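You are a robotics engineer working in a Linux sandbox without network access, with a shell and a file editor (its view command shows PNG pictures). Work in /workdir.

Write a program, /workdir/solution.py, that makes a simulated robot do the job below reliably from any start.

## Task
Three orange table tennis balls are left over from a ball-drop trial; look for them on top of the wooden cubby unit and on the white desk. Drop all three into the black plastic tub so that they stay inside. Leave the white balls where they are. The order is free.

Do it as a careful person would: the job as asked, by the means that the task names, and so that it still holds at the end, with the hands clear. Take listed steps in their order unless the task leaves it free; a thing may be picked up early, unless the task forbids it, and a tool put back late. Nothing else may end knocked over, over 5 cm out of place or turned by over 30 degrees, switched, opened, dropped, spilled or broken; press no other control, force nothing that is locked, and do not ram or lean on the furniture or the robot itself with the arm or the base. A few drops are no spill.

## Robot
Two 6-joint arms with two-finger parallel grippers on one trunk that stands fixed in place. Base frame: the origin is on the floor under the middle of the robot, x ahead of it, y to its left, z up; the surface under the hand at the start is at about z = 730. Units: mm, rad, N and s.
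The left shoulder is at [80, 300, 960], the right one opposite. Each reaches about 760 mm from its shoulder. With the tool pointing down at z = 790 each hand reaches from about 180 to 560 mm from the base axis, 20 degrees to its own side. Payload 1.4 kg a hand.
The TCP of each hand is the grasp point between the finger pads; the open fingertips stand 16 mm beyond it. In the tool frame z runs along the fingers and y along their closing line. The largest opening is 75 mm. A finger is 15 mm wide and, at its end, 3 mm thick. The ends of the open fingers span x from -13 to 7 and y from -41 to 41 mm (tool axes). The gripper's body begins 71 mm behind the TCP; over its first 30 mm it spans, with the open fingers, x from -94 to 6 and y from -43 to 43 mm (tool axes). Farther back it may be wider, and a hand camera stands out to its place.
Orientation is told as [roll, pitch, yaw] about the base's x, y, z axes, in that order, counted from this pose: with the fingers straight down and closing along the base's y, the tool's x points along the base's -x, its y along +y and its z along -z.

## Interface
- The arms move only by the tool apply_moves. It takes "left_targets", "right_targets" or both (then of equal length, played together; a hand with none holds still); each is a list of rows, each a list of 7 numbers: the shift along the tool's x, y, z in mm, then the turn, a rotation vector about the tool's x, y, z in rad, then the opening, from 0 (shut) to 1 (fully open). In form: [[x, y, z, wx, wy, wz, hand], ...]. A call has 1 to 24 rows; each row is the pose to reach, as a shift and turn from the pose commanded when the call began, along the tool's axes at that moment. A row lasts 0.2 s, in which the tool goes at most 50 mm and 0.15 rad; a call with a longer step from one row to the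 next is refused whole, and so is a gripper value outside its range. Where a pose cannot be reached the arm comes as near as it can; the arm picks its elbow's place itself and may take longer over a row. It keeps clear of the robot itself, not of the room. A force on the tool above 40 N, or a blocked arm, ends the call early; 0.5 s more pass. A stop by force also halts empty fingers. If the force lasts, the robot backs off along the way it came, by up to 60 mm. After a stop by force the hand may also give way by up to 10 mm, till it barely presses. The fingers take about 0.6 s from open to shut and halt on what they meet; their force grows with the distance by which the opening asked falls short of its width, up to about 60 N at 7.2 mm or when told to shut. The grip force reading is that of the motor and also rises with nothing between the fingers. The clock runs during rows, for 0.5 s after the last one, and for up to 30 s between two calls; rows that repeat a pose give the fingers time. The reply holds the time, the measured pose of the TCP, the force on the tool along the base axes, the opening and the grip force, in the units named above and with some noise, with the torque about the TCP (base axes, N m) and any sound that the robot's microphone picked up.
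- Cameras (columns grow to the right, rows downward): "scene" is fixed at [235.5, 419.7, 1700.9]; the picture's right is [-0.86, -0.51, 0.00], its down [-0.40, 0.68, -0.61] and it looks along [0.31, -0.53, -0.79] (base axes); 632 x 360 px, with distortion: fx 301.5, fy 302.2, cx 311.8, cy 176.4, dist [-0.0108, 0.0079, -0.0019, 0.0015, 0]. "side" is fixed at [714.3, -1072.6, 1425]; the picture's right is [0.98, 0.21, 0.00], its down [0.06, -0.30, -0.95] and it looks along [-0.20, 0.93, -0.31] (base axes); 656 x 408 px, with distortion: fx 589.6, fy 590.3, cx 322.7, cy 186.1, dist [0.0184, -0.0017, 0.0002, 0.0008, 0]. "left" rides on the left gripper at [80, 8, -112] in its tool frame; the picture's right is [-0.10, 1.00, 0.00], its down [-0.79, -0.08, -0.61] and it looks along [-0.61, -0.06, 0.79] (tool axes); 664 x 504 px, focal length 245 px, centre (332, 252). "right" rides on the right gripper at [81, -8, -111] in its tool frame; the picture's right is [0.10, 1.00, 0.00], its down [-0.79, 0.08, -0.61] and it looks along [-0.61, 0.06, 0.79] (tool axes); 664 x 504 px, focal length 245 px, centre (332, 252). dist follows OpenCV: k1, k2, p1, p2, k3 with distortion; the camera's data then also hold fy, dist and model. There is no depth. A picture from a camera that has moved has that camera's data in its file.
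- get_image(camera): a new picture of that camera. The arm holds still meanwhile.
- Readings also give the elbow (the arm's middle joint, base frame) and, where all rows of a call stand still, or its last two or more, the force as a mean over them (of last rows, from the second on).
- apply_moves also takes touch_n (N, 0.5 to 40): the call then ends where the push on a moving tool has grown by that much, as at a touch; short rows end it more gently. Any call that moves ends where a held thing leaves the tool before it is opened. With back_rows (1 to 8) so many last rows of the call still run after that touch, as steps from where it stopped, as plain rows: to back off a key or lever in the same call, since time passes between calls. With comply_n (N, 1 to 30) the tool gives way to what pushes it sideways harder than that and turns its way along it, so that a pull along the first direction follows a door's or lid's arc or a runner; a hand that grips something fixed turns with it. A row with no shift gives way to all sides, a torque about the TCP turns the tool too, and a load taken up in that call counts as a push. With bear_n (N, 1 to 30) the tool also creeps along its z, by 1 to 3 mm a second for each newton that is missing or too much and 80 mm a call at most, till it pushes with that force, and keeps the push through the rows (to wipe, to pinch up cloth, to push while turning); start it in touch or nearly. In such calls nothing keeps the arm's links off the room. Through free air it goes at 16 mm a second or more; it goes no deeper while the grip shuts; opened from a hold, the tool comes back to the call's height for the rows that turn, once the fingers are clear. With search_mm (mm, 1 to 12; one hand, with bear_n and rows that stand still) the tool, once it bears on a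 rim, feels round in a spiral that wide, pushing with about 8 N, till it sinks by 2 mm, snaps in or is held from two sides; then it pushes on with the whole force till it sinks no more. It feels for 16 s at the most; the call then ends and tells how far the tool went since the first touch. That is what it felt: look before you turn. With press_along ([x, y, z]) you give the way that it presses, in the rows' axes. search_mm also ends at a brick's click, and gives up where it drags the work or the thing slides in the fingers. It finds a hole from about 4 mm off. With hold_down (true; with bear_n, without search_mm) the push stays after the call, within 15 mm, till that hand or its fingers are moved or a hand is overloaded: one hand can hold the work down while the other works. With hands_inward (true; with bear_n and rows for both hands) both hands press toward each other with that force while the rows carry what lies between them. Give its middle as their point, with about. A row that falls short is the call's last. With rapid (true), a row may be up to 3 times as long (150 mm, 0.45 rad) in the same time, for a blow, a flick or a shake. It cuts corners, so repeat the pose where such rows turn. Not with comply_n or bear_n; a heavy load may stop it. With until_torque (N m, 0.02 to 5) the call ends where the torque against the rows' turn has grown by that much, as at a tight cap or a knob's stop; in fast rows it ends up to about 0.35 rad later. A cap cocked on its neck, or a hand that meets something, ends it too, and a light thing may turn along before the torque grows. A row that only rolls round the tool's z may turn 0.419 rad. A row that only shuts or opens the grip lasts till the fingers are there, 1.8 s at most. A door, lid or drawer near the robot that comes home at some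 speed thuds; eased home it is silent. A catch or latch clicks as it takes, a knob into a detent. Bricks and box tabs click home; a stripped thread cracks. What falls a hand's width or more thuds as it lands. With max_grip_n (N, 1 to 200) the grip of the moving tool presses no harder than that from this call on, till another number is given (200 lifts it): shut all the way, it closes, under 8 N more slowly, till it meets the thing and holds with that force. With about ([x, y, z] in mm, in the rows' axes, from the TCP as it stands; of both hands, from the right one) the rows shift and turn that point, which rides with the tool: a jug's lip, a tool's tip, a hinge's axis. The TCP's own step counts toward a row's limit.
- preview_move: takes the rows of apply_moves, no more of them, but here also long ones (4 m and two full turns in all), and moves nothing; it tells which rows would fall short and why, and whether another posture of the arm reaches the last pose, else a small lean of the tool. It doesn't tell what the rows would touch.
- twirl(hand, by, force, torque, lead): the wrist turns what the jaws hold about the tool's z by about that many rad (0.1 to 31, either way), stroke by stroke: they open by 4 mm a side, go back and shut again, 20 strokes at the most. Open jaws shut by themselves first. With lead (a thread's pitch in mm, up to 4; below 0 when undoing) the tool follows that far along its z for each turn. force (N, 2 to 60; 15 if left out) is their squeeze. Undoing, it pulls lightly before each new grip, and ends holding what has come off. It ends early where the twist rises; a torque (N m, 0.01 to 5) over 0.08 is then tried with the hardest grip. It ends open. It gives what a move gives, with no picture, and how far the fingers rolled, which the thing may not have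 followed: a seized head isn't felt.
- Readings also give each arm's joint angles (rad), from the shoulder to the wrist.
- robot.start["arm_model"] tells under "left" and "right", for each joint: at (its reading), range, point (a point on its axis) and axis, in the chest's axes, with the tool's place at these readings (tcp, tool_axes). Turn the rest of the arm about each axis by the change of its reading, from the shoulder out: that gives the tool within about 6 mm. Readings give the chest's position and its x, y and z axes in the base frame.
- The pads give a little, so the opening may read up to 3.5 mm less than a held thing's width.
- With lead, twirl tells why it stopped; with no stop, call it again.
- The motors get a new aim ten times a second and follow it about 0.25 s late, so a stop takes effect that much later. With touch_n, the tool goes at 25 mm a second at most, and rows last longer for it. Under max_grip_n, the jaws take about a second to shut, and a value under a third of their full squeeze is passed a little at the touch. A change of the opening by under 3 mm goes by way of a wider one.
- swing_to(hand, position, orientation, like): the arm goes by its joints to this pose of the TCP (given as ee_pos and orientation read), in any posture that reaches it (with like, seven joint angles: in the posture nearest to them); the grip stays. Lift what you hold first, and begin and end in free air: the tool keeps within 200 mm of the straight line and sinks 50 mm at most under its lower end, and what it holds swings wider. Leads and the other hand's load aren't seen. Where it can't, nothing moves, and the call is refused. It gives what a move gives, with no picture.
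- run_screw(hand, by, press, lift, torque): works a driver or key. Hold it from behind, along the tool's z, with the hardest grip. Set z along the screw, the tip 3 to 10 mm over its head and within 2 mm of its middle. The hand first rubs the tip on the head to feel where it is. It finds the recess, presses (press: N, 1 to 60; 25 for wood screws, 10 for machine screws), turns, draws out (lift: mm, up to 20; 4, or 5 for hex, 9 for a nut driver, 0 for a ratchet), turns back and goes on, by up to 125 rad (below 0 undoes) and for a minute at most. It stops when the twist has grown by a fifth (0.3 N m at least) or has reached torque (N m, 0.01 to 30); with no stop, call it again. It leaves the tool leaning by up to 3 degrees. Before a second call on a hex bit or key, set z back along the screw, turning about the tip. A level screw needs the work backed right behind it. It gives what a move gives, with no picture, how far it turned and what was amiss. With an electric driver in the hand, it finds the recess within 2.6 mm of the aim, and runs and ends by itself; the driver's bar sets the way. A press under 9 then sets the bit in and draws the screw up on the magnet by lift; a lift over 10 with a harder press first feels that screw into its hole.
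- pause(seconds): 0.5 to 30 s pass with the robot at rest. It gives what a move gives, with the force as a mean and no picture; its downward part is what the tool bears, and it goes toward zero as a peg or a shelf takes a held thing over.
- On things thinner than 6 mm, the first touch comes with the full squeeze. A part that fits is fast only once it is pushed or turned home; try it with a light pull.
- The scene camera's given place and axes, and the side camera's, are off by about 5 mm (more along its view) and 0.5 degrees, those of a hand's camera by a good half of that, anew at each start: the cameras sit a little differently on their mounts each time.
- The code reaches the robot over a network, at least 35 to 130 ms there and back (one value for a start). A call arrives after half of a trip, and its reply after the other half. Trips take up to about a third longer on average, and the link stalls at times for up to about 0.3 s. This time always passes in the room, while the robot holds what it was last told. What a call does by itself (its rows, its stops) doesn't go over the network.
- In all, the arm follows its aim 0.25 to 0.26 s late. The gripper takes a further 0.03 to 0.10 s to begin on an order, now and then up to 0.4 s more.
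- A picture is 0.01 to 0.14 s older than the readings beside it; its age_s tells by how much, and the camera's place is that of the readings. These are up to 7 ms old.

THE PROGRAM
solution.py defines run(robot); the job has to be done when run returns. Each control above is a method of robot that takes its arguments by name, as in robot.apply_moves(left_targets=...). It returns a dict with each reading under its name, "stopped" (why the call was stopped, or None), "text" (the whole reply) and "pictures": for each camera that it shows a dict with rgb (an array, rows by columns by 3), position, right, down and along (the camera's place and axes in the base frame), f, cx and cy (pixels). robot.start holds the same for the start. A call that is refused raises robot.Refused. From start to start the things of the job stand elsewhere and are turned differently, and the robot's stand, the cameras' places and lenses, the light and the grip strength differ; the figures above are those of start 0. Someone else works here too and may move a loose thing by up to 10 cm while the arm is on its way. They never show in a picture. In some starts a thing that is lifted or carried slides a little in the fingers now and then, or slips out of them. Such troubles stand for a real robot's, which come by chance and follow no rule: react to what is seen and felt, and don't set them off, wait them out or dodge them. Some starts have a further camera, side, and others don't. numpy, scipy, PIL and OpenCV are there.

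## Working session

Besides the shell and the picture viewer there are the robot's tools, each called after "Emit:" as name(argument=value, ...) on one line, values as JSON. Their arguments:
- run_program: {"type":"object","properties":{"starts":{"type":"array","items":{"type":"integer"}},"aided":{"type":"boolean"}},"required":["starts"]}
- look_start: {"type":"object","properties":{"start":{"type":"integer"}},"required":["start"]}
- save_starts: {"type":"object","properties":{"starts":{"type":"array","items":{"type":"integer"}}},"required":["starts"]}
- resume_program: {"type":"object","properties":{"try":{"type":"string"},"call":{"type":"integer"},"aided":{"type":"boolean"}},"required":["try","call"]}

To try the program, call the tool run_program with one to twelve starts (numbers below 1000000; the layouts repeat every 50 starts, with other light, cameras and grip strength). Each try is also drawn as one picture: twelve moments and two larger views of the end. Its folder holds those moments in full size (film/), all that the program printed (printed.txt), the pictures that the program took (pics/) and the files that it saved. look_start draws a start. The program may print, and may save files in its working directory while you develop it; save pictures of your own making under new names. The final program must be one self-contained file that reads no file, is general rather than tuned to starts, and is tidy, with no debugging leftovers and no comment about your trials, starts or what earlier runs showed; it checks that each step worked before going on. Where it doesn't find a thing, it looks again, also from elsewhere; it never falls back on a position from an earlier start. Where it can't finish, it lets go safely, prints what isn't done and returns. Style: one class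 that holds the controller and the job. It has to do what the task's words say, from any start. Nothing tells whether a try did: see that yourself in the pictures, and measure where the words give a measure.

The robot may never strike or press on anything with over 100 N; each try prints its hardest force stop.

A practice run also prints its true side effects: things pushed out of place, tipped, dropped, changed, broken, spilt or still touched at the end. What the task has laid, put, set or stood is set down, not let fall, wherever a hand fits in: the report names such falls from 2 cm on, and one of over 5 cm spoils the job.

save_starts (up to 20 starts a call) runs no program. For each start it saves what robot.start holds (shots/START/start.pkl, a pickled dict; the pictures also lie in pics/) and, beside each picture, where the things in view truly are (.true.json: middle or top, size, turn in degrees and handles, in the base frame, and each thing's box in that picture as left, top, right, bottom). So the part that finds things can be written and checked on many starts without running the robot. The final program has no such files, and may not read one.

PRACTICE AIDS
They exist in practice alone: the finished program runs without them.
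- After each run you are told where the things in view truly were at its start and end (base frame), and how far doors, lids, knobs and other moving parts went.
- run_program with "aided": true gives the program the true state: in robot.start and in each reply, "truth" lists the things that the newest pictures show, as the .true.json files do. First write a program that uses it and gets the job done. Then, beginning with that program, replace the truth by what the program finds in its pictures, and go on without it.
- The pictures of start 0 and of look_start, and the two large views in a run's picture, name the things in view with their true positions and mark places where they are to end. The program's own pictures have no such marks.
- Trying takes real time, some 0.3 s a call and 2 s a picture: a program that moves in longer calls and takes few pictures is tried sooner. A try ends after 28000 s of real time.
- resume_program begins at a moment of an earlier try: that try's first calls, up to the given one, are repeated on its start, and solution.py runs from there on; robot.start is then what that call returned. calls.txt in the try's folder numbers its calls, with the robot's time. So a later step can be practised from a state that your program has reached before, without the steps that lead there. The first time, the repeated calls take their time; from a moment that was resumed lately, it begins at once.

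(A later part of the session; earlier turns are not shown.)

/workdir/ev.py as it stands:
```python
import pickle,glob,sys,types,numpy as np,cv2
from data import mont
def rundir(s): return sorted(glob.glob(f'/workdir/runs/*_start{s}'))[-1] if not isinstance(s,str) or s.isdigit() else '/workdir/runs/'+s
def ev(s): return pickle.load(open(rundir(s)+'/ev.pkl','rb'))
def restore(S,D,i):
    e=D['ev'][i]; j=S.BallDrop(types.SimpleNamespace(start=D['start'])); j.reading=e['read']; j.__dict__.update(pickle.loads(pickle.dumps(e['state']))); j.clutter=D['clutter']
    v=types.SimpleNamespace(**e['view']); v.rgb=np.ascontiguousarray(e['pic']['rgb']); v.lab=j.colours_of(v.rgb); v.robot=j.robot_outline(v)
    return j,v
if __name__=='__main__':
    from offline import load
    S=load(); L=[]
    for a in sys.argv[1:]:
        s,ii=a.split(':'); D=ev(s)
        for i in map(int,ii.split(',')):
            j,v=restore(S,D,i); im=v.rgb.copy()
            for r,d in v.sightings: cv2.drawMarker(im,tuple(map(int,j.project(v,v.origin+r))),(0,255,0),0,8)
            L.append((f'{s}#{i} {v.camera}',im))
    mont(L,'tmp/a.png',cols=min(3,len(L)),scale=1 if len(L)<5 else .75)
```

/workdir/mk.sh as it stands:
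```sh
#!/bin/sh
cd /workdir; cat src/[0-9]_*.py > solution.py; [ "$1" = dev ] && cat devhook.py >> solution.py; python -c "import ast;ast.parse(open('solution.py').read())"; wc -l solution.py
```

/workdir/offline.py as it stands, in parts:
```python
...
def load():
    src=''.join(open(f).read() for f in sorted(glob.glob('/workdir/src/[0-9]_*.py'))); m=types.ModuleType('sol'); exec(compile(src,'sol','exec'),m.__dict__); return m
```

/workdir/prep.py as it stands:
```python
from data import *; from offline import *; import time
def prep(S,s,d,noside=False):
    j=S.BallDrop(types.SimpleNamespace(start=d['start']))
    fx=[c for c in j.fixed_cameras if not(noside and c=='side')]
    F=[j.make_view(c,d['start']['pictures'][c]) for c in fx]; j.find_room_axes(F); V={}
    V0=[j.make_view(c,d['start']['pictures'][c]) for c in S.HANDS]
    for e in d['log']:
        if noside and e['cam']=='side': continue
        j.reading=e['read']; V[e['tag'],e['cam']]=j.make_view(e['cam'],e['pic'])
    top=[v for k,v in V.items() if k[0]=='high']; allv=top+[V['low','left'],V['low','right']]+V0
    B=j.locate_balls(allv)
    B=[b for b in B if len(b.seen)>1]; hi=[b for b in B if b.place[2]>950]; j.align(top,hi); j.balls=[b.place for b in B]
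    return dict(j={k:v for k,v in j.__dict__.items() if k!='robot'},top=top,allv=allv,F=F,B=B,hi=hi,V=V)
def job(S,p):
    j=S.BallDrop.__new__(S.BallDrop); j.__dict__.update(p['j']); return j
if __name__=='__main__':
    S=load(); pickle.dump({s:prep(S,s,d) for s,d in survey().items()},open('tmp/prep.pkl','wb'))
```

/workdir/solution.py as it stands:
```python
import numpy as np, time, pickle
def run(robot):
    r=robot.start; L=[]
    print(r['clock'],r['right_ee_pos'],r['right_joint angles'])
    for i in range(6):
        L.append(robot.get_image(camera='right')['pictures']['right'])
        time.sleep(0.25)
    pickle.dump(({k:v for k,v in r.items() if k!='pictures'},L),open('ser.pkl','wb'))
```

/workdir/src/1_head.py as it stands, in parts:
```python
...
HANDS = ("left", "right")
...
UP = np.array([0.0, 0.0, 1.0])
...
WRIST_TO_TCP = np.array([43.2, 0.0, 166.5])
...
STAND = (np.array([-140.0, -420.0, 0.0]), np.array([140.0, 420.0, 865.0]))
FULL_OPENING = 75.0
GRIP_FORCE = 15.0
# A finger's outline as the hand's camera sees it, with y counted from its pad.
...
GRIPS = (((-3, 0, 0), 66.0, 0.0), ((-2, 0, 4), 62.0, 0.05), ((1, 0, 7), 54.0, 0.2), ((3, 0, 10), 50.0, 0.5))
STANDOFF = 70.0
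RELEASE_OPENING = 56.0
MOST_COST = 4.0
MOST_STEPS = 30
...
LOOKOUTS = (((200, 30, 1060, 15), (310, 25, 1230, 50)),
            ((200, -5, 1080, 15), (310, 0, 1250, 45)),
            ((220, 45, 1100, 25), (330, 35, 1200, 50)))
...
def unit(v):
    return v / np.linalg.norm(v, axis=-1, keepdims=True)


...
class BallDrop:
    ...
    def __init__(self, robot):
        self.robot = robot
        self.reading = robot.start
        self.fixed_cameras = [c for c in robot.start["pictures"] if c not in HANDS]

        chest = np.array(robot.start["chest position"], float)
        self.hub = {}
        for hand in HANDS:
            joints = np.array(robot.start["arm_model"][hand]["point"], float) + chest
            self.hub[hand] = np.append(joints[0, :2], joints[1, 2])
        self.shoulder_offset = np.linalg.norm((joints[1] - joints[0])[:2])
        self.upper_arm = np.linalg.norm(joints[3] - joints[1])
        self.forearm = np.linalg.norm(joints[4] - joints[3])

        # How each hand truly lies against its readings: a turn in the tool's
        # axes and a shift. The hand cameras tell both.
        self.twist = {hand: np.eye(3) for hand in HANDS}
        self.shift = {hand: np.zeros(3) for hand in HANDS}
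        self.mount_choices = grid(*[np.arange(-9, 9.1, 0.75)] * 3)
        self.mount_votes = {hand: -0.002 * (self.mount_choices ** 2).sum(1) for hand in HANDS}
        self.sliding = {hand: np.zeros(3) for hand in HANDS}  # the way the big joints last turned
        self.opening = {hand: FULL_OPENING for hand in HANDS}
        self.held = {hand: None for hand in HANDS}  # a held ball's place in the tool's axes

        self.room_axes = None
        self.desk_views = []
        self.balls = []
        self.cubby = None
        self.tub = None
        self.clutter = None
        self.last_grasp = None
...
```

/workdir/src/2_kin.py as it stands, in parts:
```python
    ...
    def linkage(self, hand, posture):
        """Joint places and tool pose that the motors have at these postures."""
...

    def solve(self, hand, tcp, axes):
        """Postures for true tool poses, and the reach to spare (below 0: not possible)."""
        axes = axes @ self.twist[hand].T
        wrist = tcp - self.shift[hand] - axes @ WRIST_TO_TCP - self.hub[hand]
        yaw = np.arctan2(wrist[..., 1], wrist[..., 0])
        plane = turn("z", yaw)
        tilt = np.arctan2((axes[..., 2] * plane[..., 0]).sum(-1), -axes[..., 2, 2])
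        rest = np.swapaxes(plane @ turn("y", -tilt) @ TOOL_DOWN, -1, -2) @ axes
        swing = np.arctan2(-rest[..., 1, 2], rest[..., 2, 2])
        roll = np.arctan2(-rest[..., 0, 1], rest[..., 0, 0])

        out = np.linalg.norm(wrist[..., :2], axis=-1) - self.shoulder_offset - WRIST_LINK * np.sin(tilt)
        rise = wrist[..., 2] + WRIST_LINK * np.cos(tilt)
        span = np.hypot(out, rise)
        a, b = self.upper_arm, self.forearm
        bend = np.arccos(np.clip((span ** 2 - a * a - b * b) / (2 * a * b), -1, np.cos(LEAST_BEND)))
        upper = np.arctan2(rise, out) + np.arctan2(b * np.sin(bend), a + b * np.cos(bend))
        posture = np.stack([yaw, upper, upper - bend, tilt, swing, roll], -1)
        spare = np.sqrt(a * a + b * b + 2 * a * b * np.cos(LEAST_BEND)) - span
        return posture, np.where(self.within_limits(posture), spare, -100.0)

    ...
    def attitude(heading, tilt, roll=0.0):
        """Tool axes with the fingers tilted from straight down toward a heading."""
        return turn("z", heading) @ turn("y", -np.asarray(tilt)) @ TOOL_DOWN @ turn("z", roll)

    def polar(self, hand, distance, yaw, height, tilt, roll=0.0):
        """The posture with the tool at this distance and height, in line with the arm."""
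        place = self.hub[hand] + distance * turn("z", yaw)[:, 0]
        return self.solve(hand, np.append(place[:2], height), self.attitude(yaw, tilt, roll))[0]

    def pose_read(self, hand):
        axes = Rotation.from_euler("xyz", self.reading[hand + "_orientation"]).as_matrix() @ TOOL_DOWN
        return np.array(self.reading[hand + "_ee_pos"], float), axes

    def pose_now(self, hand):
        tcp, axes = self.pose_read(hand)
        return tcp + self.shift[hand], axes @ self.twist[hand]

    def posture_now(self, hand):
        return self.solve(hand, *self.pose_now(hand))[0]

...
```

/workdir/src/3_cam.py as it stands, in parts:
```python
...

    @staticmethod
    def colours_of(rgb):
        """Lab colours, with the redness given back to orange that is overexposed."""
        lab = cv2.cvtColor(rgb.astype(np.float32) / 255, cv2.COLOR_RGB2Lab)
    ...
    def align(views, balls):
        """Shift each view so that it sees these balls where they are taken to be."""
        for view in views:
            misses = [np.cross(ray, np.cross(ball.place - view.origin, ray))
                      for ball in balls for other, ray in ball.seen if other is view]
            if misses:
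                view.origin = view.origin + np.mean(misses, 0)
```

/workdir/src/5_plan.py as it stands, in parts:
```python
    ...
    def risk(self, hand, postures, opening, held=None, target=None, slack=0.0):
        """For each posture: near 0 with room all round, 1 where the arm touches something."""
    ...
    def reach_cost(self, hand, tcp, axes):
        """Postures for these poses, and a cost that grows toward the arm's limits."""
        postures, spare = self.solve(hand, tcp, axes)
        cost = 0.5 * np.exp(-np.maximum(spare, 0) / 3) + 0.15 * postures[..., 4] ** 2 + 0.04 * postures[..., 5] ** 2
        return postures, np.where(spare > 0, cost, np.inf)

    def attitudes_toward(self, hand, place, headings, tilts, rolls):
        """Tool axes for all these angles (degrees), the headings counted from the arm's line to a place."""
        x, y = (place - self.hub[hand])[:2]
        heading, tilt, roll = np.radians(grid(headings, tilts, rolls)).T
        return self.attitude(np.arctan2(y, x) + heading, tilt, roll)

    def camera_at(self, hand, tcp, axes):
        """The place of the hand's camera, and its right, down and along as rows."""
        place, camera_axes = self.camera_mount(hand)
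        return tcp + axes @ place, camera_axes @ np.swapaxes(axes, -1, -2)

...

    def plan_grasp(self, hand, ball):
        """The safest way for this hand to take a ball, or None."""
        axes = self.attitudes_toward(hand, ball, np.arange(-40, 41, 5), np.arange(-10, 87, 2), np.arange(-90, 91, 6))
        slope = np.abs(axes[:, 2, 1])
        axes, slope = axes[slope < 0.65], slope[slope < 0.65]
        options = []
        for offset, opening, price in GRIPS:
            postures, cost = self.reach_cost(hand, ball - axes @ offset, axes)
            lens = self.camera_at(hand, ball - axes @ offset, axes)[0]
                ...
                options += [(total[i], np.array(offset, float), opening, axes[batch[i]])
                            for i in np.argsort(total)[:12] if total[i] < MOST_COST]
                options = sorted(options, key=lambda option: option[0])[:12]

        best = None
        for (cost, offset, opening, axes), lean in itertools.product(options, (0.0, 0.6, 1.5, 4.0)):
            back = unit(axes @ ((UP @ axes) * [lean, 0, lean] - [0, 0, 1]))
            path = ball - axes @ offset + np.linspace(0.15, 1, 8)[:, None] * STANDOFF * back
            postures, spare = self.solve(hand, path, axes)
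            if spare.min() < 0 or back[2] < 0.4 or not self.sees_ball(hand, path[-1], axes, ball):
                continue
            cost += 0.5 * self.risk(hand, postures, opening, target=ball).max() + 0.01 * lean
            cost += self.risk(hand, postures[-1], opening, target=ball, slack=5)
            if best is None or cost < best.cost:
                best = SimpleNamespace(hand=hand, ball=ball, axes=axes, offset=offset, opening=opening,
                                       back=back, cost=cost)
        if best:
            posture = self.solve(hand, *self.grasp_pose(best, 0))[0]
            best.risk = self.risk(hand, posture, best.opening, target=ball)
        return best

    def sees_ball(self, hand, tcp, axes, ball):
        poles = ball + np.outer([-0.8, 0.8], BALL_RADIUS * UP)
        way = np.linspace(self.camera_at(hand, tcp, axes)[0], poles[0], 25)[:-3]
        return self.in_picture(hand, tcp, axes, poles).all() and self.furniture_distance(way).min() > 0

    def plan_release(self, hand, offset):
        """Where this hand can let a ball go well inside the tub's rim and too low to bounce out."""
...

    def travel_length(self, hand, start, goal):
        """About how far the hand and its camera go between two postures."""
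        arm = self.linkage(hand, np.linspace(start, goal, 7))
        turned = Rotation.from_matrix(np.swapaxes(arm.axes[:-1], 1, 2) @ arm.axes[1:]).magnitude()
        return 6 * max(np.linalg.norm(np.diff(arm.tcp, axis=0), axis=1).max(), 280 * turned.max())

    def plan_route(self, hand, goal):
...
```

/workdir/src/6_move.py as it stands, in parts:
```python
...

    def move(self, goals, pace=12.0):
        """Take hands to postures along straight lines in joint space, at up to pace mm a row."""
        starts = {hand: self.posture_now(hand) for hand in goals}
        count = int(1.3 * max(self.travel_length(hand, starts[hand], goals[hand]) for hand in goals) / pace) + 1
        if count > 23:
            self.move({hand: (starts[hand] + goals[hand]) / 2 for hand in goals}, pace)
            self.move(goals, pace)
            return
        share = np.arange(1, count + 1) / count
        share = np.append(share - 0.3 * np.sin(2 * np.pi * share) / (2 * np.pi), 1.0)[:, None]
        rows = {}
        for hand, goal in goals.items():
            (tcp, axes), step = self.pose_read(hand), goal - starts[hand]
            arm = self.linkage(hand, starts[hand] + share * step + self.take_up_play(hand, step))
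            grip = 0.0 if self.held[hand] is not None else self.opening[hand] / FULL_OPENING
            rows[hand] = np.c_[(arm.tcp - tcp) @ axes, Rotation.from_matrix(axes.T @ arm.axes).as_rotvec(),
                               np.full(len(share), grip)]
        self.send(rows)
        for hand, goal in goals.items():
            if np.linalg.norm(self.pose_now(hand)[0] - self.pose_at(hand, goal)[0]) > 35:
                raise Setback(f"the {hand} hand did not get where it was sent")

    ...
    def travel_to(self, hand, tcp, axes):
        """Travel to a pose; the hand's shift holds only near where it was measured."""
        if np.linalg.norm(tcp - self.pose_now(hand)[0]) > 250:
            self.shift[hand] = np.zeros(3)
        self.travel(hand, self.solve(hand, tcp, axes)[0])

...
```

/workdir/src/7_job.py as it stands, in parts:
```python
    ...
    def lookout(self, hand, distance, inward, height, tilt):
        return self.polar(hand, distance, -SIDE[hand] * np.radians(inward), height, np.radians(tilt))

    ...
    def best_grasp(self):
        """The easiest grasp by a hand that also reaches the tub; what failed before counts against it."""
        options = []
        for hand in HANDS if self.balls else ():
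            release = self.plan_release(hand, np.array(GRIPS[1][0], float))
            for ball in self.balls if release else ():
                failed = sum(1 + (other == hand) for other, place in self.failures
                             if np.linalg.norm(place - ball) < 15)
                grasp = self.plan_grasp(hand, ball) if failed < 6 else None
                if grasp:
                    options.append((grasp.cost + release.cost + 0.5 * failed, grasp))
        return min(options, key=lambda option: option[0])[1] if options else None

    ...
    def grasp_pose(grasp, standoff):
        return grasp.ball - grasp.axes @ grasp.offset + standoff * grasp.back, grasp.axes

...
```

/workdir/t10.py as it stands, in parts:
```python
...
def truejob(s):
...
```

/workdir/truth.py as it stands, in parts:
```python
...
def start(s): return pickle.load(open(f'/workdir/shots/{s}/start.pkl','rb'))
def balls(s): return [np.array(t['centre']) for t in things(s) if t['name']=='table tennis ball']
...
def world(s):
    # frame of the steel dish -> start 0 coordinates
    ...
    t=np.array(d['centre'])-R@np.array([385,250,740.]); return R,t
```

```bash
cd /workdir && cp -r src src_v1 && python - <<'E'
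import re
def sub(f,a,b):
    s=open(f).read(); assert s.count(a)==1,(f,a,s.count(a)); open(f,'w').write(s.replace(a,b))
k='src/2_kin.py'
sub(k,'''    def solve(self, hand, tcp, axes):
        """Postures for true tool poses, and the reach to spare (below 0: not possible)."""
        axes = axes @ self.twist[hand].T
        wrist = tcp - self.shift[hand] - axes @ WRIST_TO_TCP - self.hub[hand]
''','''    def solve(self, hand, tcp, axes):
        """Postures for true tool poses, and the reach that both motors and links have to spare."""
        tcp = tcp - self.shift[hand]
        posture, spare = self.invert(hand, tcp, axes @ self.twist[hand].T)
        return posture, np.minimum(spare, self.invert(hand, tcp, axes)[1])

    def invert(self, hand, tcp, axes):
        """Postures at which the motors have these poses, and the reach to spare (below 0: not possible)."""
        wrist = tcp - axes @ WRIST_TO_TCP - self.hub[hand]
''')
sub(k,'''        return self.solve(hand, np.append(place[:2], height), self.attitude(yaw, tilt, roll))[0]''','''        return self.invert(hand, np.append(place[:2], height), self.attitude(yaw, tilt))[0]''')
sub(k,'def polar(self, hand, distance, yaw, height, tilt, roll=0.0):','def polar(self, hand, distance, yaw, height, tilt):')
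sub(k,'return self.solve(hand, *self.pose_now(hand))[0]','return self.invert(hand, *self.pose_read(hand))[0]')
p='src/5_plan.py'
sub(p,'''    def travel_length(self, hand, start, goal):
        """About how far the hand and its camera go between two postures."""
        arm = self.linkage(hand, np.linspace(start, goal, 7))
        turned = Rotation.from_matrix(np.swapaxes(arm.axes[:-1], 1, 2) @ arm.axes[1:]).magnitude()
        return 6 * max(np.linalg.norm(np.diff(arm.tcp, axis=0), axis=1).max(), 280 * turned.max())
''','''    def strides(self, hand, way):
        """About how far the hand and its camera go from each posture to the next."""
        arm = self.linkage(hand, way)
        turned = Rotation.from_matrix(np.swapaxes(arm.axes[:-1], 1, 2) @ arm.axes[1:]).magnitude()
        return np.maximum(np.linalg.norm(np.diff(arm.tcp, axis=0), axis=1), 280 * turned)

    def travel_length(self, hand, start, goal):
        return 6 * self.strides(hand, np.linspace(start, goal, 7)).max()
''')
m='src/6_move.py'
sub(m,'''    def move(self, goals, pace=12.0):''','''    def rows_needed(self, hand, way, pace):
        """Rows for each step of a way.

        The links settle only slowly against the motors. They have the farther to go
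        the straighter the elbow is and the more the wrist turns.
        """
        offset = 6 + 240 * np.linalg.norm(self.twist[hand][:2, 2])
        give = offset / (self.upper_arm * np.sin((way[:, 1] - way[:, 2]) / 2))
        wrist_turn = np.linalg.norm(np.diff(np.c_[way[:, 3] - way[:, 2], way[:, 4:]], axis=0), axis=1)
        settling = (np.abs(np.diff(give)) + give[1:] * wrist_turn) / SETTLING_PER_ROW
        return np.maximum(self.strides(hand, way) / pace, settling) + 1e-6

    def move(self, goals, pace=12.0):''')
sub(m,'''        count = int(1.3 * max(self.travel_length(hand, starts[hand], goals[hand]) for hand in goals) / pace) + 1
        if count > 23:
            self.move({hand: (starts[hand] + goals[hand]) / 2 for hand in goals}, pace)
            self.move(goals, pace)
            return
        share = np.arange(1, count + 1) / count
        share = np.append(share - 0.3 * np.sin(2 * np.pi * share) / (2 * np.pi), 1.0)[:, None]
''','''        marks = np.linspace(0, 1, 41)
        needs = [self.rows_needed(hand, np.linspace(starts[hand], goals[hand], len(marks)), pace) for hand in goals]
        effort = np.append(0, np.max(needs, 0).cumsum())
        count = int(1.3 * effort[-1]) + 1
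        if count > 23:
            half = np.interp(effort[-1] / 2, effort, marks)
            self.move({hand: starts[hand] + half * (goals[hand] - starts[hand]) for hand in goals}, pace)
            self.move(goals, pace)
            return
        phase = np.append(np.arange(1, count + 1) / count, 1.0)
        eased = phase - 0.3 * np.sin(2 * np.pi * phase) / (2 * np.pi)
        share = np.interp(eased * effort[-1], effort, marks)[:, None]
''')
sub(m,'''        """Travel to a pose; the hand's shift holds only near where it was measured."""
        if np.linalg.norm(tcp - self.pose_now(hand)[0]) > 250:
            self.shift[hand] = np.zeros(3)
''','')
sub('src/1_head.py','''FULL_OPENING = 75.0
''','''SETTLING_PER_ROW = 0.02  # of a link against its motor
FULL_OPENING = 75.0
''')
E
./mk.sh; python - <<'E'
from offline import load
from ev import *
S=load(); D=ev('008_start0'); j,v=restore(S,D,14)
for L in S.LOOKOUTS+((S.DRAWN_BACK,),):
    for p in L:
        q=j.lookout('left',*p); print(p,np.degrees(q).round(),'fold',round(q[2]-q[3]+np.pi/2,2))
for p in ((230, 960, 0.2), (250, 1100, 0.4), (330, 1180, 0.8), (450, 1200, 1.0)):
    q=j.polar('left',p[0],0,*p[1:]); print(p,np.degrees(q).round(),'fold',round(q[2]-q[3]+np.pi/2,2))
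E
cat t10.py
```

```text
1250 solution.py
(200, 30, 1060, 15) [-30. 107.  21.  15.  -0.   0.] fold 1.68
(310, 25, 1230, 50) [-25.  96.  51.  50.   0.   0.] fold 1.58
(200, -5, 1080, 15) [  5. 105.  26.  15.   0.   0.] fold 1.75
(310, 0, 1250, 45) [ 0. 79. 67. 45. -0. -0.] fold 1.95
(220, 45, 1100, 25) [-45. 108.  30.  25.  -0.   0.] fold 1.65
(330, 35, 1200, 50) [-35.  98.  41.  50.   0.   0.] fold 1.42
(225, 0, 960, 10) [  0. 100.  -4.  10.  -0.  -0.] fold 1.33
(230, 960, 0.2) [  0. 100.  -3.  11.  -0.  -0.] fold 1.31
(250, 1100, 0.4) [  0. 100.  28.  23.  -0.  -0.] fold 1.66
(330, 1180, 0.8) [ 0. 97. 38. 46. -0. -0.] fold 1.44
(450, 1200, 1.0) [ 0. 80. 35. 57. -0. -0.] fold 1.19
# planning on the true geometry of all shown starts
from prep import *
from types import SimpleNamespace as NS
S=load(); P=pickle.load(open('tmp/prep.pkl','rb'))
def truejob(s):
    j=S.BallDrop(NS(start=start(s))); R,t=world(s); j.balls=balls(s)
    j.cubby=NS(middle=R@[600,0,1026]+t,axes=R.T,low=np.array([-52.,-54]),high=np.array([480.,350]))
    tt=one(s,'plastic tub'); j.tub=NS(centre=np.array(tt['centre'])+[0,0,68],yaw=np.radians(tt['yaw']+90))
    if s in P:
        q=job(S,P[s]); q.map_clutter(P[s]['allv']); j.clutter=q.clutter
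    j.reading=dict(j.reading)
    for h in S.HANDS: put(j,h,j.polar(h,310,-S.SIDE[h]*np.radians(25),1230,np.radians(50)))
    return j
def put(j,h,q):
    a=j.linkage(h,q); j.reading[h+'_ee_pos']=a.tcp; j.reading[h+'_orientation']=S.Rotation.from_matrix(a.axes@S.TOOL_DOWN).as_euler('xyz')
def desc(j,h,tcp,axes,op,tg=None):
    q,sp=j.solve(h,tcp,axes); c,r,d=j.body(h,q,op); g=j.furniture_distance(c)-r
    return f"{h[0]} t{np.degrees(q[3]):.0f} sw{np.degrees(q[4]):.0f} r{np.degrees(q[5]):.0f} sp{sp:.0f} tip{g[d==2.5].min():.1f} rest{g[d>2.5].min():.0f}"
if __name__=='__main__':
  for s in map(int,sys.argv[1:]):
    j=truejob(s); R,t=world(s); t0=time.time(); o=''
    for h in S.HANDS:
        r=j.plan_release(h,np.array([-2.,0,4])); o+=' | None' if r is None else f" | {desc(j,h,r.tcp,r.axes,56)} at{j.in_tub_axes(r.tcp+r.axes@[-2,0,4]).round().astype(int)} c{r.cost:.2f}"
    print(s,'drop',o,round(time.time()-t0,1))
    for b in j.balls:
        t0=time.time(); o=''
        for h in S.HANDS:
            g=j.plan_grasp(h,b); o+=' | None' if g is None else f" | {desc(j,h,b-g.axes@g.offset,g.axes,g.opening)} o{g.offset[2]:.0f} up{g.back[2]:.1f} c{g.cost:.2f}"
        print('   ',(R.T@(b-t)).round().astype(int),o,round(time.time()-t0,1))
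```

```bash
cd /workdir && python - <<'E'
def sub(f,a,b):
    s=open(f).read(); assert s.count(a)==1,(f,a,s.count(a)); open(f,'w').write(s.replace(a,b))
sub('src/1_head.py','((200, -5, 1080, 15), (310, 0, 1250, 45))','((215, 0, 1060, 15), (300, 0, 1210, 50))')
p='src/5_plan.py'
sub(p,'''            postures, spare = self.solve(hand, path, axes)
            if spare.min() < 0 or back[2] < 0.4 or not self.sees_ball(hand, path[-1], axes, ball):
                continue
            cost += 0.5 * self.risk(hand, postures, opening, target=ball).max() + 0.01 * lean
            cost += self.risk(hand, postures[-1], opening, target=ball, slack=5)
''','''            postures, strain = self.reach_cost(hand, path, axes)
            if np.isinf(strain).any() or back[2] < 0.5 or not all(
                    self.sees_ball(hand, path[-1] - sag * UP, axes, ball) for sag in (0, SAG)):
                continue
            cost += 0.5 * self.risk(hand, postures, opening, target=ball).max() + 0.01 * lean
            cost += self.risk(hand, postures[-1], opening, target=ball, slack=7) + max(strain[-1] - strain[0], 0)
''')
sub('src/1_head.py','STANDOFF = 70.0\n','STANDOFF = 70.0\nSAG = 12.0  # how much lower than thought a hand may be before it has seen its ball\n')
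c='src/3_cam.py'
sub(c,'''    @staticmethod
    def align(views, balls):
        """Shift each view so that it sees these balls where they are taken to be."""''','''    def align(self, views, balls):
        """Shift each view, and its hand, so that it sees these balls where they are taken to be."""''')
sub(c,'''                view.origin = view.origin + np.mean(misses, 0)
''','''                view.origin = view.origin + np.mean(misses, 0)
                if view.camera in HANDS:
                    self.shift[view.camera] += np.mean(misses, 0)
''')
sub('src/7_job.py','''        self.shift = {hand: np.zeros(3) for hand in HANDS}
        self.opening = {hand: FULL_OPENING for hand in HANDS}
        views = []''','''        self.opening = {hand: FULL_OPENING for hand in HANDS}
        views = []''')
sub('src/7_job.py','grasp.cost + release.cost + 0.5 * failed','grasp.cost + 0.5 * release.cost + 0.5 * failed')
E
./mk.sh; cat > t18.py <<'E'
# planner on true geometry with twists
from t10 import *
import multiprocessing as mp
def one_(a):
    s,tw=a
    j=truejob(s); R,t=world(s)
    for h in S.HANDS: j.twist[h]=S.Rotation.from_rotvec(np.radians(tw)).as_matrix()
    rel={h:j.plan_release(h,np.array([-2.,0,4])) for h in S.HANDS}
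    o=''
    for b in j.balls:
        G=[(g.cost+.5*rel[h].cost,g) for h in S.HANDS if rel[h] for g in [j.plan_grasp(h,b)] if g]
        if not G: o+=' | NONE'; continue
        c,g=min(G,key=lambda x:x[0]); q,sp=j.solve(g.hand,*j.grasp_pose(g,0))
        if g.cost>.45: o+=f' | {g.hand[0]} t{np.degrees(q[3]):.0f} r{np.degrees(q[5]):.0f} o{g.offset[2]:.0f} sp{sp:.0f} c{g.cost:.2f}'
    return s,tw,o
if __name__=='__main__':
    ss=list(map(int,sys.argv[1:])) or range(30)
    with mp.Pool(8) as p: R=p.map(one_,[(s,tw) for s in ss for tw in ((0,0,0),(0,4.5,0),(0,-4.5,0))],1)
    for s in ss:
        r=[o for s2,tw,o in R if s2==s]
        if any(r): print(s,' ## '.join(r))
E
nproc; export OMP_NUM_THREADS=1; time python t18.py
```

```text
1252 solution.py
2
0  ##  ##  | r t75 r-10 o0 sp16 c0.49
3  | r t86 r-1 o0 sp7 c0.56 ##  | r t91 r0 o4 sp14 c0.59 ##  | r t81 r-8 o4 sp4 c1.07
17  | l t62 r35 o10 sp1 c1.45 ##  | l t65 r34 o10 sp1 c1.45 ##  | l t62 r40 o10 sp6 c1.80
18  ##  ##  | l t53 r28 o7 sp5 c0.69
21  ##  ##  | l t52 r-15 o7 sp4 c0.57
23  ##  ##  | r t77 r-8 o0 sp10 c0.45
24  | r t86 r-0 o0 sp16 c1.11 ##  | r t91 r0 o0 sp16 c0.86 ##  | r t81 r-2 o4 sp6 c0.75
27  ##  ##  | l t53 r24 o7 sp10 c0.61
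real	5m31.710s
user	10m41.039s
sys	0m10.437s
```

```bash
cd /workdir && export OMP_NUM_THREADS=1; python t10.py 24 3 1 23 17 | cut -c1-200; python - <<'E'
from t10 import *
for s in range(30):
    R,t=world(s); print(s,'off',t[:2].round(),round(np.degrees(np.arctan2(R[1,0],R[0,0]))),[tuple((R.T@(b-t)).round().astype(int)[:2]) for b in balls(s)].__repr__().replace('np.int64',''), 'side' if 'side' in start(s)['pictures'] else '')
E
```

```text
24 drop  | l t46 sw-1 r-1 sp10 tip18.1 rest18 at[-32   0   0] c0.21 | r t42 sw1 r1 sp22 tip17.4 rest20 at[-32   0   0] c0.16 2.5
    [ 592  -23 1046]  | l t62 sw-0 r-0 sp121 tip7.3 rest28 o4 up0.8 c0.16 | r t62 sw-0 r-0 sp54 tip7.3 rest31 o4 up0.8 c0.17 0.9
    [ 577  167 1046]  | None | r t86 sw-6 r-0 sp16 tip9.5 rest13 o0 up0.8 c1.11 0.8
    [ 349 -115  750]  | l t0 sw-0 r2 sp97 tip9.0 rest54 o4 up1.0 c0.08 | r t0 sw-0 r-2 sp120 tip9.0 rest54 o4 up1.0 c0.08 2.1
3 drop  | l t58 sw-2 r-1 sp18 tip20.3 rest23 at[-32   0  12] c0.24 | r t50 sw1 r1 sp19 tip17.2 rest15 at[-32   0   0] c0.21 2.8
    [ 695  -25 1046]  | l t62 sw3 r32 sp5 tip2.6 rest7 o10 up0.8 c1.16 | r t86 sw-19 r-1 sp7 tip9.5 rest13 o0 up0.8 c0.56 1.1
    [ 676  126 1046]  | l t56 sw-0 r-0 sp22 tip6.8 rest14 o4 up0.8 c0.17 | None 0.5
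    [ 493 -177  750]  | l t49 sw-19 r-16 sp117 tip6.5 rest12 o4 up0.8 c0.21 | r t52 sw5 r4 sp213 tip6.5 rest16 o4 up0.9 c0.19 2.8
1 drop  | l t70 sw-2 r-1 sp13 tip20.8 rest16 at[-32   0  12] c0.32 | r t42 sw1 r1 sp15 tip17.1 rest20 at[-32   0   0] c0.16 2.7
    [ 703  -12 1046]  | l t69 sw15 r48 sp3 tip-1.8 rest-4 o10 up0.6 c3.62 | r t78 sw-31 r-6 sp12 tip8.0 rest16 o0 up0.9 c0.42 0.9
    [ 580  106 1046]  | l t62 sw-0 r-0 sp102 tip7.3 rest28 o4 up0.8 c0.16 | r t62 sw0 r-0 sp12 tip7.3 rest28 o4 up0.8 c0.17 0.9
    [ 350 -100  750]  | l t6 sw-0 r0 sp24 tip8.2 rest53 o4 up1.0 c0.09 | r t0 sw-0 r-2 sp140 tip9.0 rest54 o4 up1.0 c0.09 2.2
23 drop  | l t70 sw-2 r-1 sp13 tip20.8 rest16 at[-32   0  12] c0.32 | r t42 sw1 r1 sp15 tip17.1 rest20 at[-32   0   0] c0.16 2.5
    [ 688    0 1046]  | l t67 sw-15 r-36 sp7 tip2.3 rest3 o10 up0.6 c1.45 | r t77 sw-37 r-8 sp12 tip8.0 rest16 o0 up0.9 c0.43 0.9
    [ 599  150 1046]  | l t62 sw0 r0 sp98 tip7.3 rest28 o4 up0.8 c0.16 | r t78 sw0 r0 sp27 tip7.6 rest17 o0 up0.6 c0.29 0.7
    [449 -82 750]  | l t30 sw-5 r-10 sp74 tip6.2 rest11 o4 up0.9 c0.24 | r t25 sw7 r15 sp155 tip6.4 rest19 o4 up1.0 c0.19 2.4
17 drop  | l t70 sw-2 r-1 sp13 tip20.8 rest16 at[-32   0  12] c0.32 | r t42 sw1 r1 sp15 tip17.1 rest20 at[-32   0   0] c0.16 2.7
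    [ 603   -4 1046]  | l t62 sw-0 r-0 sp45 tip7.3 rest28 o4 up0.8 c0.16 | r t62 sw-0 r0 sp48 tip7.3 rest28 o4 up0.8 c0.16 0.7
    [ 697   66 1046]  | l t62 sw9 r35 sp1 tip2.6 rest7 o10 up0.8 c1.45 | r t76 sw-9 r-44 sp5 tip-1.9 rest-1 o10 up0.7 c4.57 1.1
    [ 432 -140  750]  | l t26 sw-5 r-10 sp27 tip6.4 rest25 o4 up1.0 c0.17 | r t22 sw4 r10 sp181 tip6.6 rest29 o4 up1.0 c0.18 2.4
0 off [0. 0.] 0 [((667), (5)), ((619), (113)), ((474), (-48))] side
1 off [0. 0.] 0 [((703), (-12)), ((580), (106)), ((350), (-100))] side
2 off [0. 0.] 0 [((589), (-21)), ((599), (72)), ((326), (-260))] side
3 off [  0. 100.] 0 [((695), (-25)), ((676), (126)), ((493), (-177))] side
4 off [-50.  50.] 0 [((591), (68)), ((683), (125)), ((431), (-172))] side
5 off [ 0. 50.] 0 [((586), (-14)), ((629), (96)), ((318), (-196))] side
6 off [-50.  50.] 0 [((649), (-19)), ((590), (151)), ((443), (-192))] side
7 off [-50.  50.] 0 [((594), (22)), ((582), (173)), ((469), (-221))] side
8 off [-50. 100.] 0 [((578), (-30)), ((595), (50)), ((424), (-46))] side
9 off [-50.  50.] 0 [((594), (6)), ((577), (95)), ((347), (-149))] side
10 off [  0. 100.] 0 [((620), (-26)), ((626), (86)), ((290), (-175))] side
11 off [-50.  50.] 0 [((670), (32)), ((607), (47)), ((482), (-238))] side
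12 off [-50.  50.] 0 [((570), (-9)), ((686), (41)), ((480), (-275))] side
13 off [0. 0.] 0 [((601), (72)), ((666), (115)), ((453), (-194))] side
14 off [  0. 100.] 0 [((607), (-19)), ((588), (143)), ((468), (-280))] side
15 off [ 0. 50.] 0 [((652), (3)), ((577), (31)), ((373), (-186))] side
16 off [-50.  50.] 0 [((619), (94)), ((623), (173)), ((341), (-82))] side
17 off [0. 0.] 0 [((603), (-4)), ((697), (66)), ((432), (-140))] side
18 off [-50.  50.] 0 [((611), (1)), ((700), (33)), ((322), (-162))] side
19 off [-50.   0.] 0 [((702), (-32)), ((600), (5)), ((384), (-215))] side
20 off [ 0. 50.] 0 [((657), (-12)), ((609), (145)), ((406), (-245))] side
21 off [-50. 100.] 0 [((628), (-34)), ((702), (17)), ((484), (-183))] side
22 off [-50.   0.] 0 [((703), (-34)), ((568), (40)), ((443), (-184))] side
23 off [0. 0.] 0 [((688), (0)), ((599), (150)), ((449), (-82))] side
24 off [-50. 100.] 0 [((592), (-23)), ((577), (167)), ((349), (-115))] side
25 off [-50. -50.] 0 [((656), (8)), ((682), (146)), ((418), (-141))] side
26 off [-50. -50.] 0 [((685), (-11)), ((676), (158)), ((463), (-148))] side
27 off [-50.  50.] 0 [((624), (-35)), ((690), (17)), ((502), (-261))] side
28 off [ 213. -283.] 45 [((616), (-5)), ((675), (169)), ((355), (-35))] side
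29 off [-50.   0.] 0 [((694), (6)), ((640), (136)), ((369), (-135))] side
```

```bash
cd /workdir && export OMP_NUM_THREADS=1; python - <<'E'
from t10 import *
j=truejob(24); b=j.balls[1]; print(b)
h='left'
for tilt in (50,56,62,70,80,86):
    ax=j.attitudes_toward(h,b,[0],[tilt],[0])[0]
    q,c=j.reach_cost(h,b-ax@[-2,0,4],ax); print(tilt,np.degrees(q).round(),c,j.risk(h,q,62,target=b))
    for lean in (0,.6,1.5,4):
        back=S.unit(ax@((S.UP@ax)*[lean,0,lean]-[0,0,1])); p=b-ax@[-2,0,4]+70*back
        print('   ',lean,back.round(2),j.reach_cost(h,p,ax)[1],[j.sees_ball(h,p-s*S.UP,ax,b) for s in (0,12)])
E
```

```text
[ 527.  267. 1046.]
50 [-4. 82.  3. 50. -0. -0.] 5.590982106737968e-18 0.07675141848666542
    0 [-0.76  0.05  0.64] 3.3972347096916786e-18 [np.True_, np.False_]
    0.6 [-0.52  0.04  0.85] 4.832937852299983e-15 [np.True_, np.True_]
    1.5 [-0.34  0.02  0.94] 3.6952333385789966e-13 [np.True_, np.True_]
    4 [-0.16  0.01  0.99] 1.0388067880433342e-11 [np.True_, np.True_]
56 [-4. 86. -1. 56. -0. -0.] 9.782415078091251e-22 0.06582053034187131
    0 [-0.83  0.06  0.56] 6.022584028621684e-23 [np.True_, np.False_]
    0.6 [-0.58  0.04  0.81] 2.1577362876160945e-19 [np.True_, np.True_]
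    1.5 [-0.37  0.03  0.93] 3.308032564735063e-17 [np.True_, np.True_]
    4 [-0.18  0.01  0.98] 1.4904837071561279e-15 [np.True_, np.True_]
62 [-4. 90. -6. 62. -0. -0.] 1.7916407901940234e-25 0.05327418985194286
    0 [-0.88  0.06  0.47] 9.57265692278567e-28 [np.True_, np.False_]
    0.6 [-0.64  0.04  0.77] 8.280363069254665e-24 [np.True_, np.True_]
    1.5 [-0.41  0.03  0.91] 2.703016111442161e-21 [np.True_, np.True_]
    4 [-0.19  0.01  0.98] 2.0153772549308908e-19 [np.True_, np.True_]
70 [ -4.  93. -13.  70.  -0.  -0.] 2.458851720079343e-30 0.03687739716041552
    0 [-0.94  0.07  0.34] 1.7184807060853023e-33 [np.True_, np.False_]
    0.6 [-0.7   0.05  0.71] 9.613879067733346e-30 [np.True_, np.True_]
    1.5 [-0.45  0.03  0.89] 9.563186423974798e-27 [np.True_, np.True_]
    4 [-0.21  0.01  0.98] 1.4859814231731148e-24 [np.True_, np.True_]
80 [ -4.  94. -22.  80.   0.  -0.] 1.2264298654660533e-35 0.02049443981785736
    0 [-0.98  0.07  0.17] 1.2388266990402364e-33 [np.False_, np.False_]
    0.6 [-0.78  0.06  0.62] 5.843038884438858e-34 [np.True_, np.True_]
    1.5 [-0.51  0.04  0.86] 4.181027409939453e-33 [np.True_, np.True_]
    4 [-0.23  0.02  0.97] 9.233606976661316e-31 [np.True_, np.True_]
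86 [ -4.  93. -28.  86.  -0.  -0.] 1.5068012233978054e-33 0.029872998871006508
    0 [-1.    0.07  0.07] 1.953172120914038e-33 [np.False_, np.False_]
    0.6 [-0.83  0.06  0.56] 1.4199020897541015e-34 [np.True_, np.True_]
    1.5 [-0.54  0.04  0.84] 1.4231902661743305e-34 [np.True_, np.True_]
    4 [-0.24  0.02  0.97] 8.097006807972076e-34 [np.True_, np.True_]
```

```bash
cd /workdir && export OMP_NUM_THREADS=1; python - <<'E'
from t10 import *
j=truejob(24); b=j.balls[1]; h='left'
o=j.sees_ball
def sb(hand,tcp,axes,ball):
    r=o(hand,tcp,axes,ball); q=j.solve(hand,tcp,axes)[0]
    L.append((np.degrees(q[3:]).round().tolist(),(tcp-ball).round().tolist(),bool(r),j.camera_at(hand,tcp,axes)[0].round().tolist())); return r
j.sees_ball=sb; L=[]
print(j.plan_grasp(h,b)); print(*L[:8],sep='\n')
E
```

```text
None
([30.0, -0.0, -0.0], [-39.0, 3.0, 63.0], True, [364.0, 287.0, 1166.0])
([30.0, -0.0, -0.0], [-39.0, 3.0, 51.0], False, [364.0, 287.0, 1154.0])
```

```bash
cd /workdir && python - <<'E'
s=open('src/5_plan.py').read()
a=s.index('    def plan_grasp('); b=s.index('    def sees_ball(')
s=s[:a]+'''    def holds(self, hand, ball, offset, opening, price):
        """The ways to have the fingers round a ball with one grip, the cheapest first."""
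        axes = self.attitudes_toward(hand, ball, np.arange(-40, 41, 5), np.arange(-10, 87, 2), np.arange(-90, 91, 6))
        axes = axes[np.abs(axes[:, 2, 1]) < 0.65]
        postures, cost = self.reach_cost(hand, ball - axes @ offset, axes)
        lens_low = self.camera_at(hand, ball - axes @ offset, axes)[0][:, 2] < ball[2] - BALL_RADIUS
        cost += price + 0.6 * axes[:, 2, 1] ** 2 + 0.1 * (1 + axes[:, 2, 2]) + 0.2 * lens_low
        waiting = []
        for batch in np.array_split(np.argsort(cost), len(cost) // 300):
            while waiting and waiting[0][0] < min(cost[batch[0]], MOST_COST):
                total, risk, i = heapq.heappop(waiting)
                yield SimpleNamespace(hand=hand, ball=ball, axes=axes[i], offset=np.array(offset, float),
                                      opening=opening, cost=total, risk=risk)
            if cost[batch[0]] > MOST_COST:
                return
            risks = self.risk(hand, postures[batch], opening, target=ball)
            waiting += zip(cost[batch] + risks, risks, batch)
            heapq.heapify(waiting)

    def add_approach(self, grasp):
        """Give a hold its safest way in, from where the ball is seen; None if there is no such way."""
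        hand, ball, axes = grasp.hand, grasp.ball, grasp.axes
        options = []
        for lean in (0.0, 0.6, 1.5, 4.0):
            back = unit(axes @ ((UP @ axes) * [lean, 0, lean] - [0, 0, 1]))
            path = ball - axes @ grasp.offset + np.linspace(0.15, 1, 8)[:, None] * STANDOFF * back
            postures, strain = self.reach_cost(hand, path, axes)
            if back[2] > 0.5 and np.isfinite(strain).all() and all(
                    self.sees_ball(hand, path[-1] - sag * UP, axes, ball) for sag in (0, SAG)):
                cost = 0.5 * self.risk(hand, postures, grasp.opening, target=ball).max() + 0.01 * lean
                cost += self.risk(hand, postures[-1], grasp.opening, target=ball, slack=7)
                options.append((cost + max(strain[-1] - strain[0], 0), back))
        if not options:
            return None
        cost, grasp.back = min(options, key=lambda option: option[0])
        grasp.cost += cost
        return grasp

    def plan_grasp(self, hand, ball):
        """The safest way for this hand to take a ball, or None."""
        holds = heapq.merge(*(self.holds(hand, ball, *grip) for grip in GRIPS), key=lambda hold: hold.cost)
        grasps = filter(None, map(self.add_approach, itertools.islice(holds, 500)))
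        return min(itertools.islice(grasps, 20), key=lambda grasp: grasp.cost, default=None)

'''+s[b:]
open('src/5_plan.py','w').write(s)
E
./mk.sh; export OMP_NUM_THREADS=1; python t10.py 24 3 17 0 | cut -c1-200
```

```text
1260 solution.py
24 drop  | l t46 sw-1 r-1 sp10 tip18.1 rest18 at[-32   0   0] c0.21 | r t42 sw1 r1 sp22 tip17.4 rest20 at[-32   0   0] c0.16 2.5
    [ 592  -23 1046]  | l t62 sw-0 r-0 sp121 tip7.3 rest28 o4 up0.8 c0.16 | r t62 sw-0 r-0 sp54 tip7.3 rest31 o4 up0.8 c0.17 1.2
    [ 577  167 1046]  | l t34 sw-0 r-0 sp49 tip6.1 rest43 o4 up0.9 c0.16 | r t84 sw-13 r-1 sp9 tip9.0 rest12 o0 up0.8 c0.69 1.2
    [ 349 -115  750]  | l t0 sw-0 r3 sp97 tip9.0 rest54 o4 up1.0 c0.08 | r t0 sw-0 r-3 sp120 tip9.0 rest54 o4 up1.0 c0.08 2.6
3 drop  | l t58 sw-2 r-1 sp18 tip20.3 rest23 at[-32   0  12] c0.24 | r t50 sw1 r1 sp19 tip17.2 rest15 at[-32   0   0] c0.21 2.7
    [ 695  -25 1046]  | l t62 sw3 r32 sp5 tip2.6 rest7 o10 up0.8 c1.16 | r t86 sw-19 r-1 sp7 tip9.5 rest13 o0 up0.8 c0.61 1.3
    [ 676  126 1046]  | l t56 sw-0 r-0 sp22 tip6.8 rest14 o4 up0.8 c0.17 | None 0.6
    [ 493 -177  750]  | l t49 sw-19 r-16 sp117 tip6.5 rest12 o4 up0.8 c0.21 | r t46 sw4 r4 sp194 tip6.2 rest22 o4 up0.9 c0.18 3.6
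17 drop  | l t70 sw-2 r-1 sp13 tip20.8 rest16 at[-32   0  12] c0.32 | r t42 sw1 r1 sp15 tip17.1 rest20 at[-32   0   0] c0.16 2.7
    [ 603   -4 1046]  | l t62 sw-0 r-0 sp45 tip7.3 rest28 o4 up0.8 c0.16 | r t62 sw-0 r0 sp48 tip7.3 rest28 o4 up0.8 c0.16 1.0
    [ 697   66 1046]  | l t62 sw9 r35 sp1 tip2.6 rest7 o10 up0.8 c1.45 | r t76 sw-9 r-44 sp5 tip-1.9 rest-1 o10 up0.7 c4.62 1.2
    [ 432 -140  750]  | l t25 sw-7 r-14 sp25 tip6.4 rest26 o4 up1.0 c0.17 | r t24 sw4 r10 sp189 tip6.5 rest32 o4 up1.0 c0.17 3.1
0 drop  | l t70 sw-2 r-1 sp13 tip20.8 rest16 at[-32   0  12] c0.32 | r t42 sw1 r1 sp15 tip17.1 rest20 at[-32   0   0] c0.16 2.7
    [ 667    5 1046]  | l t66 sw-23 r-10 sp10 tip8.0 rest15 o4 up0.7 c0.42 | r t68 sw24 r9 sp13 tip8.3 rest13 o4 up0.7 c0.44 1.1
    [ 619  113 1046]  | l t62 sw-0 r-0 sp73 tip7.3 rest28 o4 up0.8 c0.16 | r t76 sw6 r2 sp27 tip7.2 rest18 o0 up0.7 c0.35 1.0
    [474 -48 750]  | l t52 sw-5 r-4 sp159 tip6.5 rest16 o4 up0.8 c0.18 | r t52 sw5 r4 sp215 tip6.5 rest16 o4 up0.8 c0.18 3.8
```

```bash
cd /workdir && ./mk.sh dev
```

```text
1315 solution.py
```

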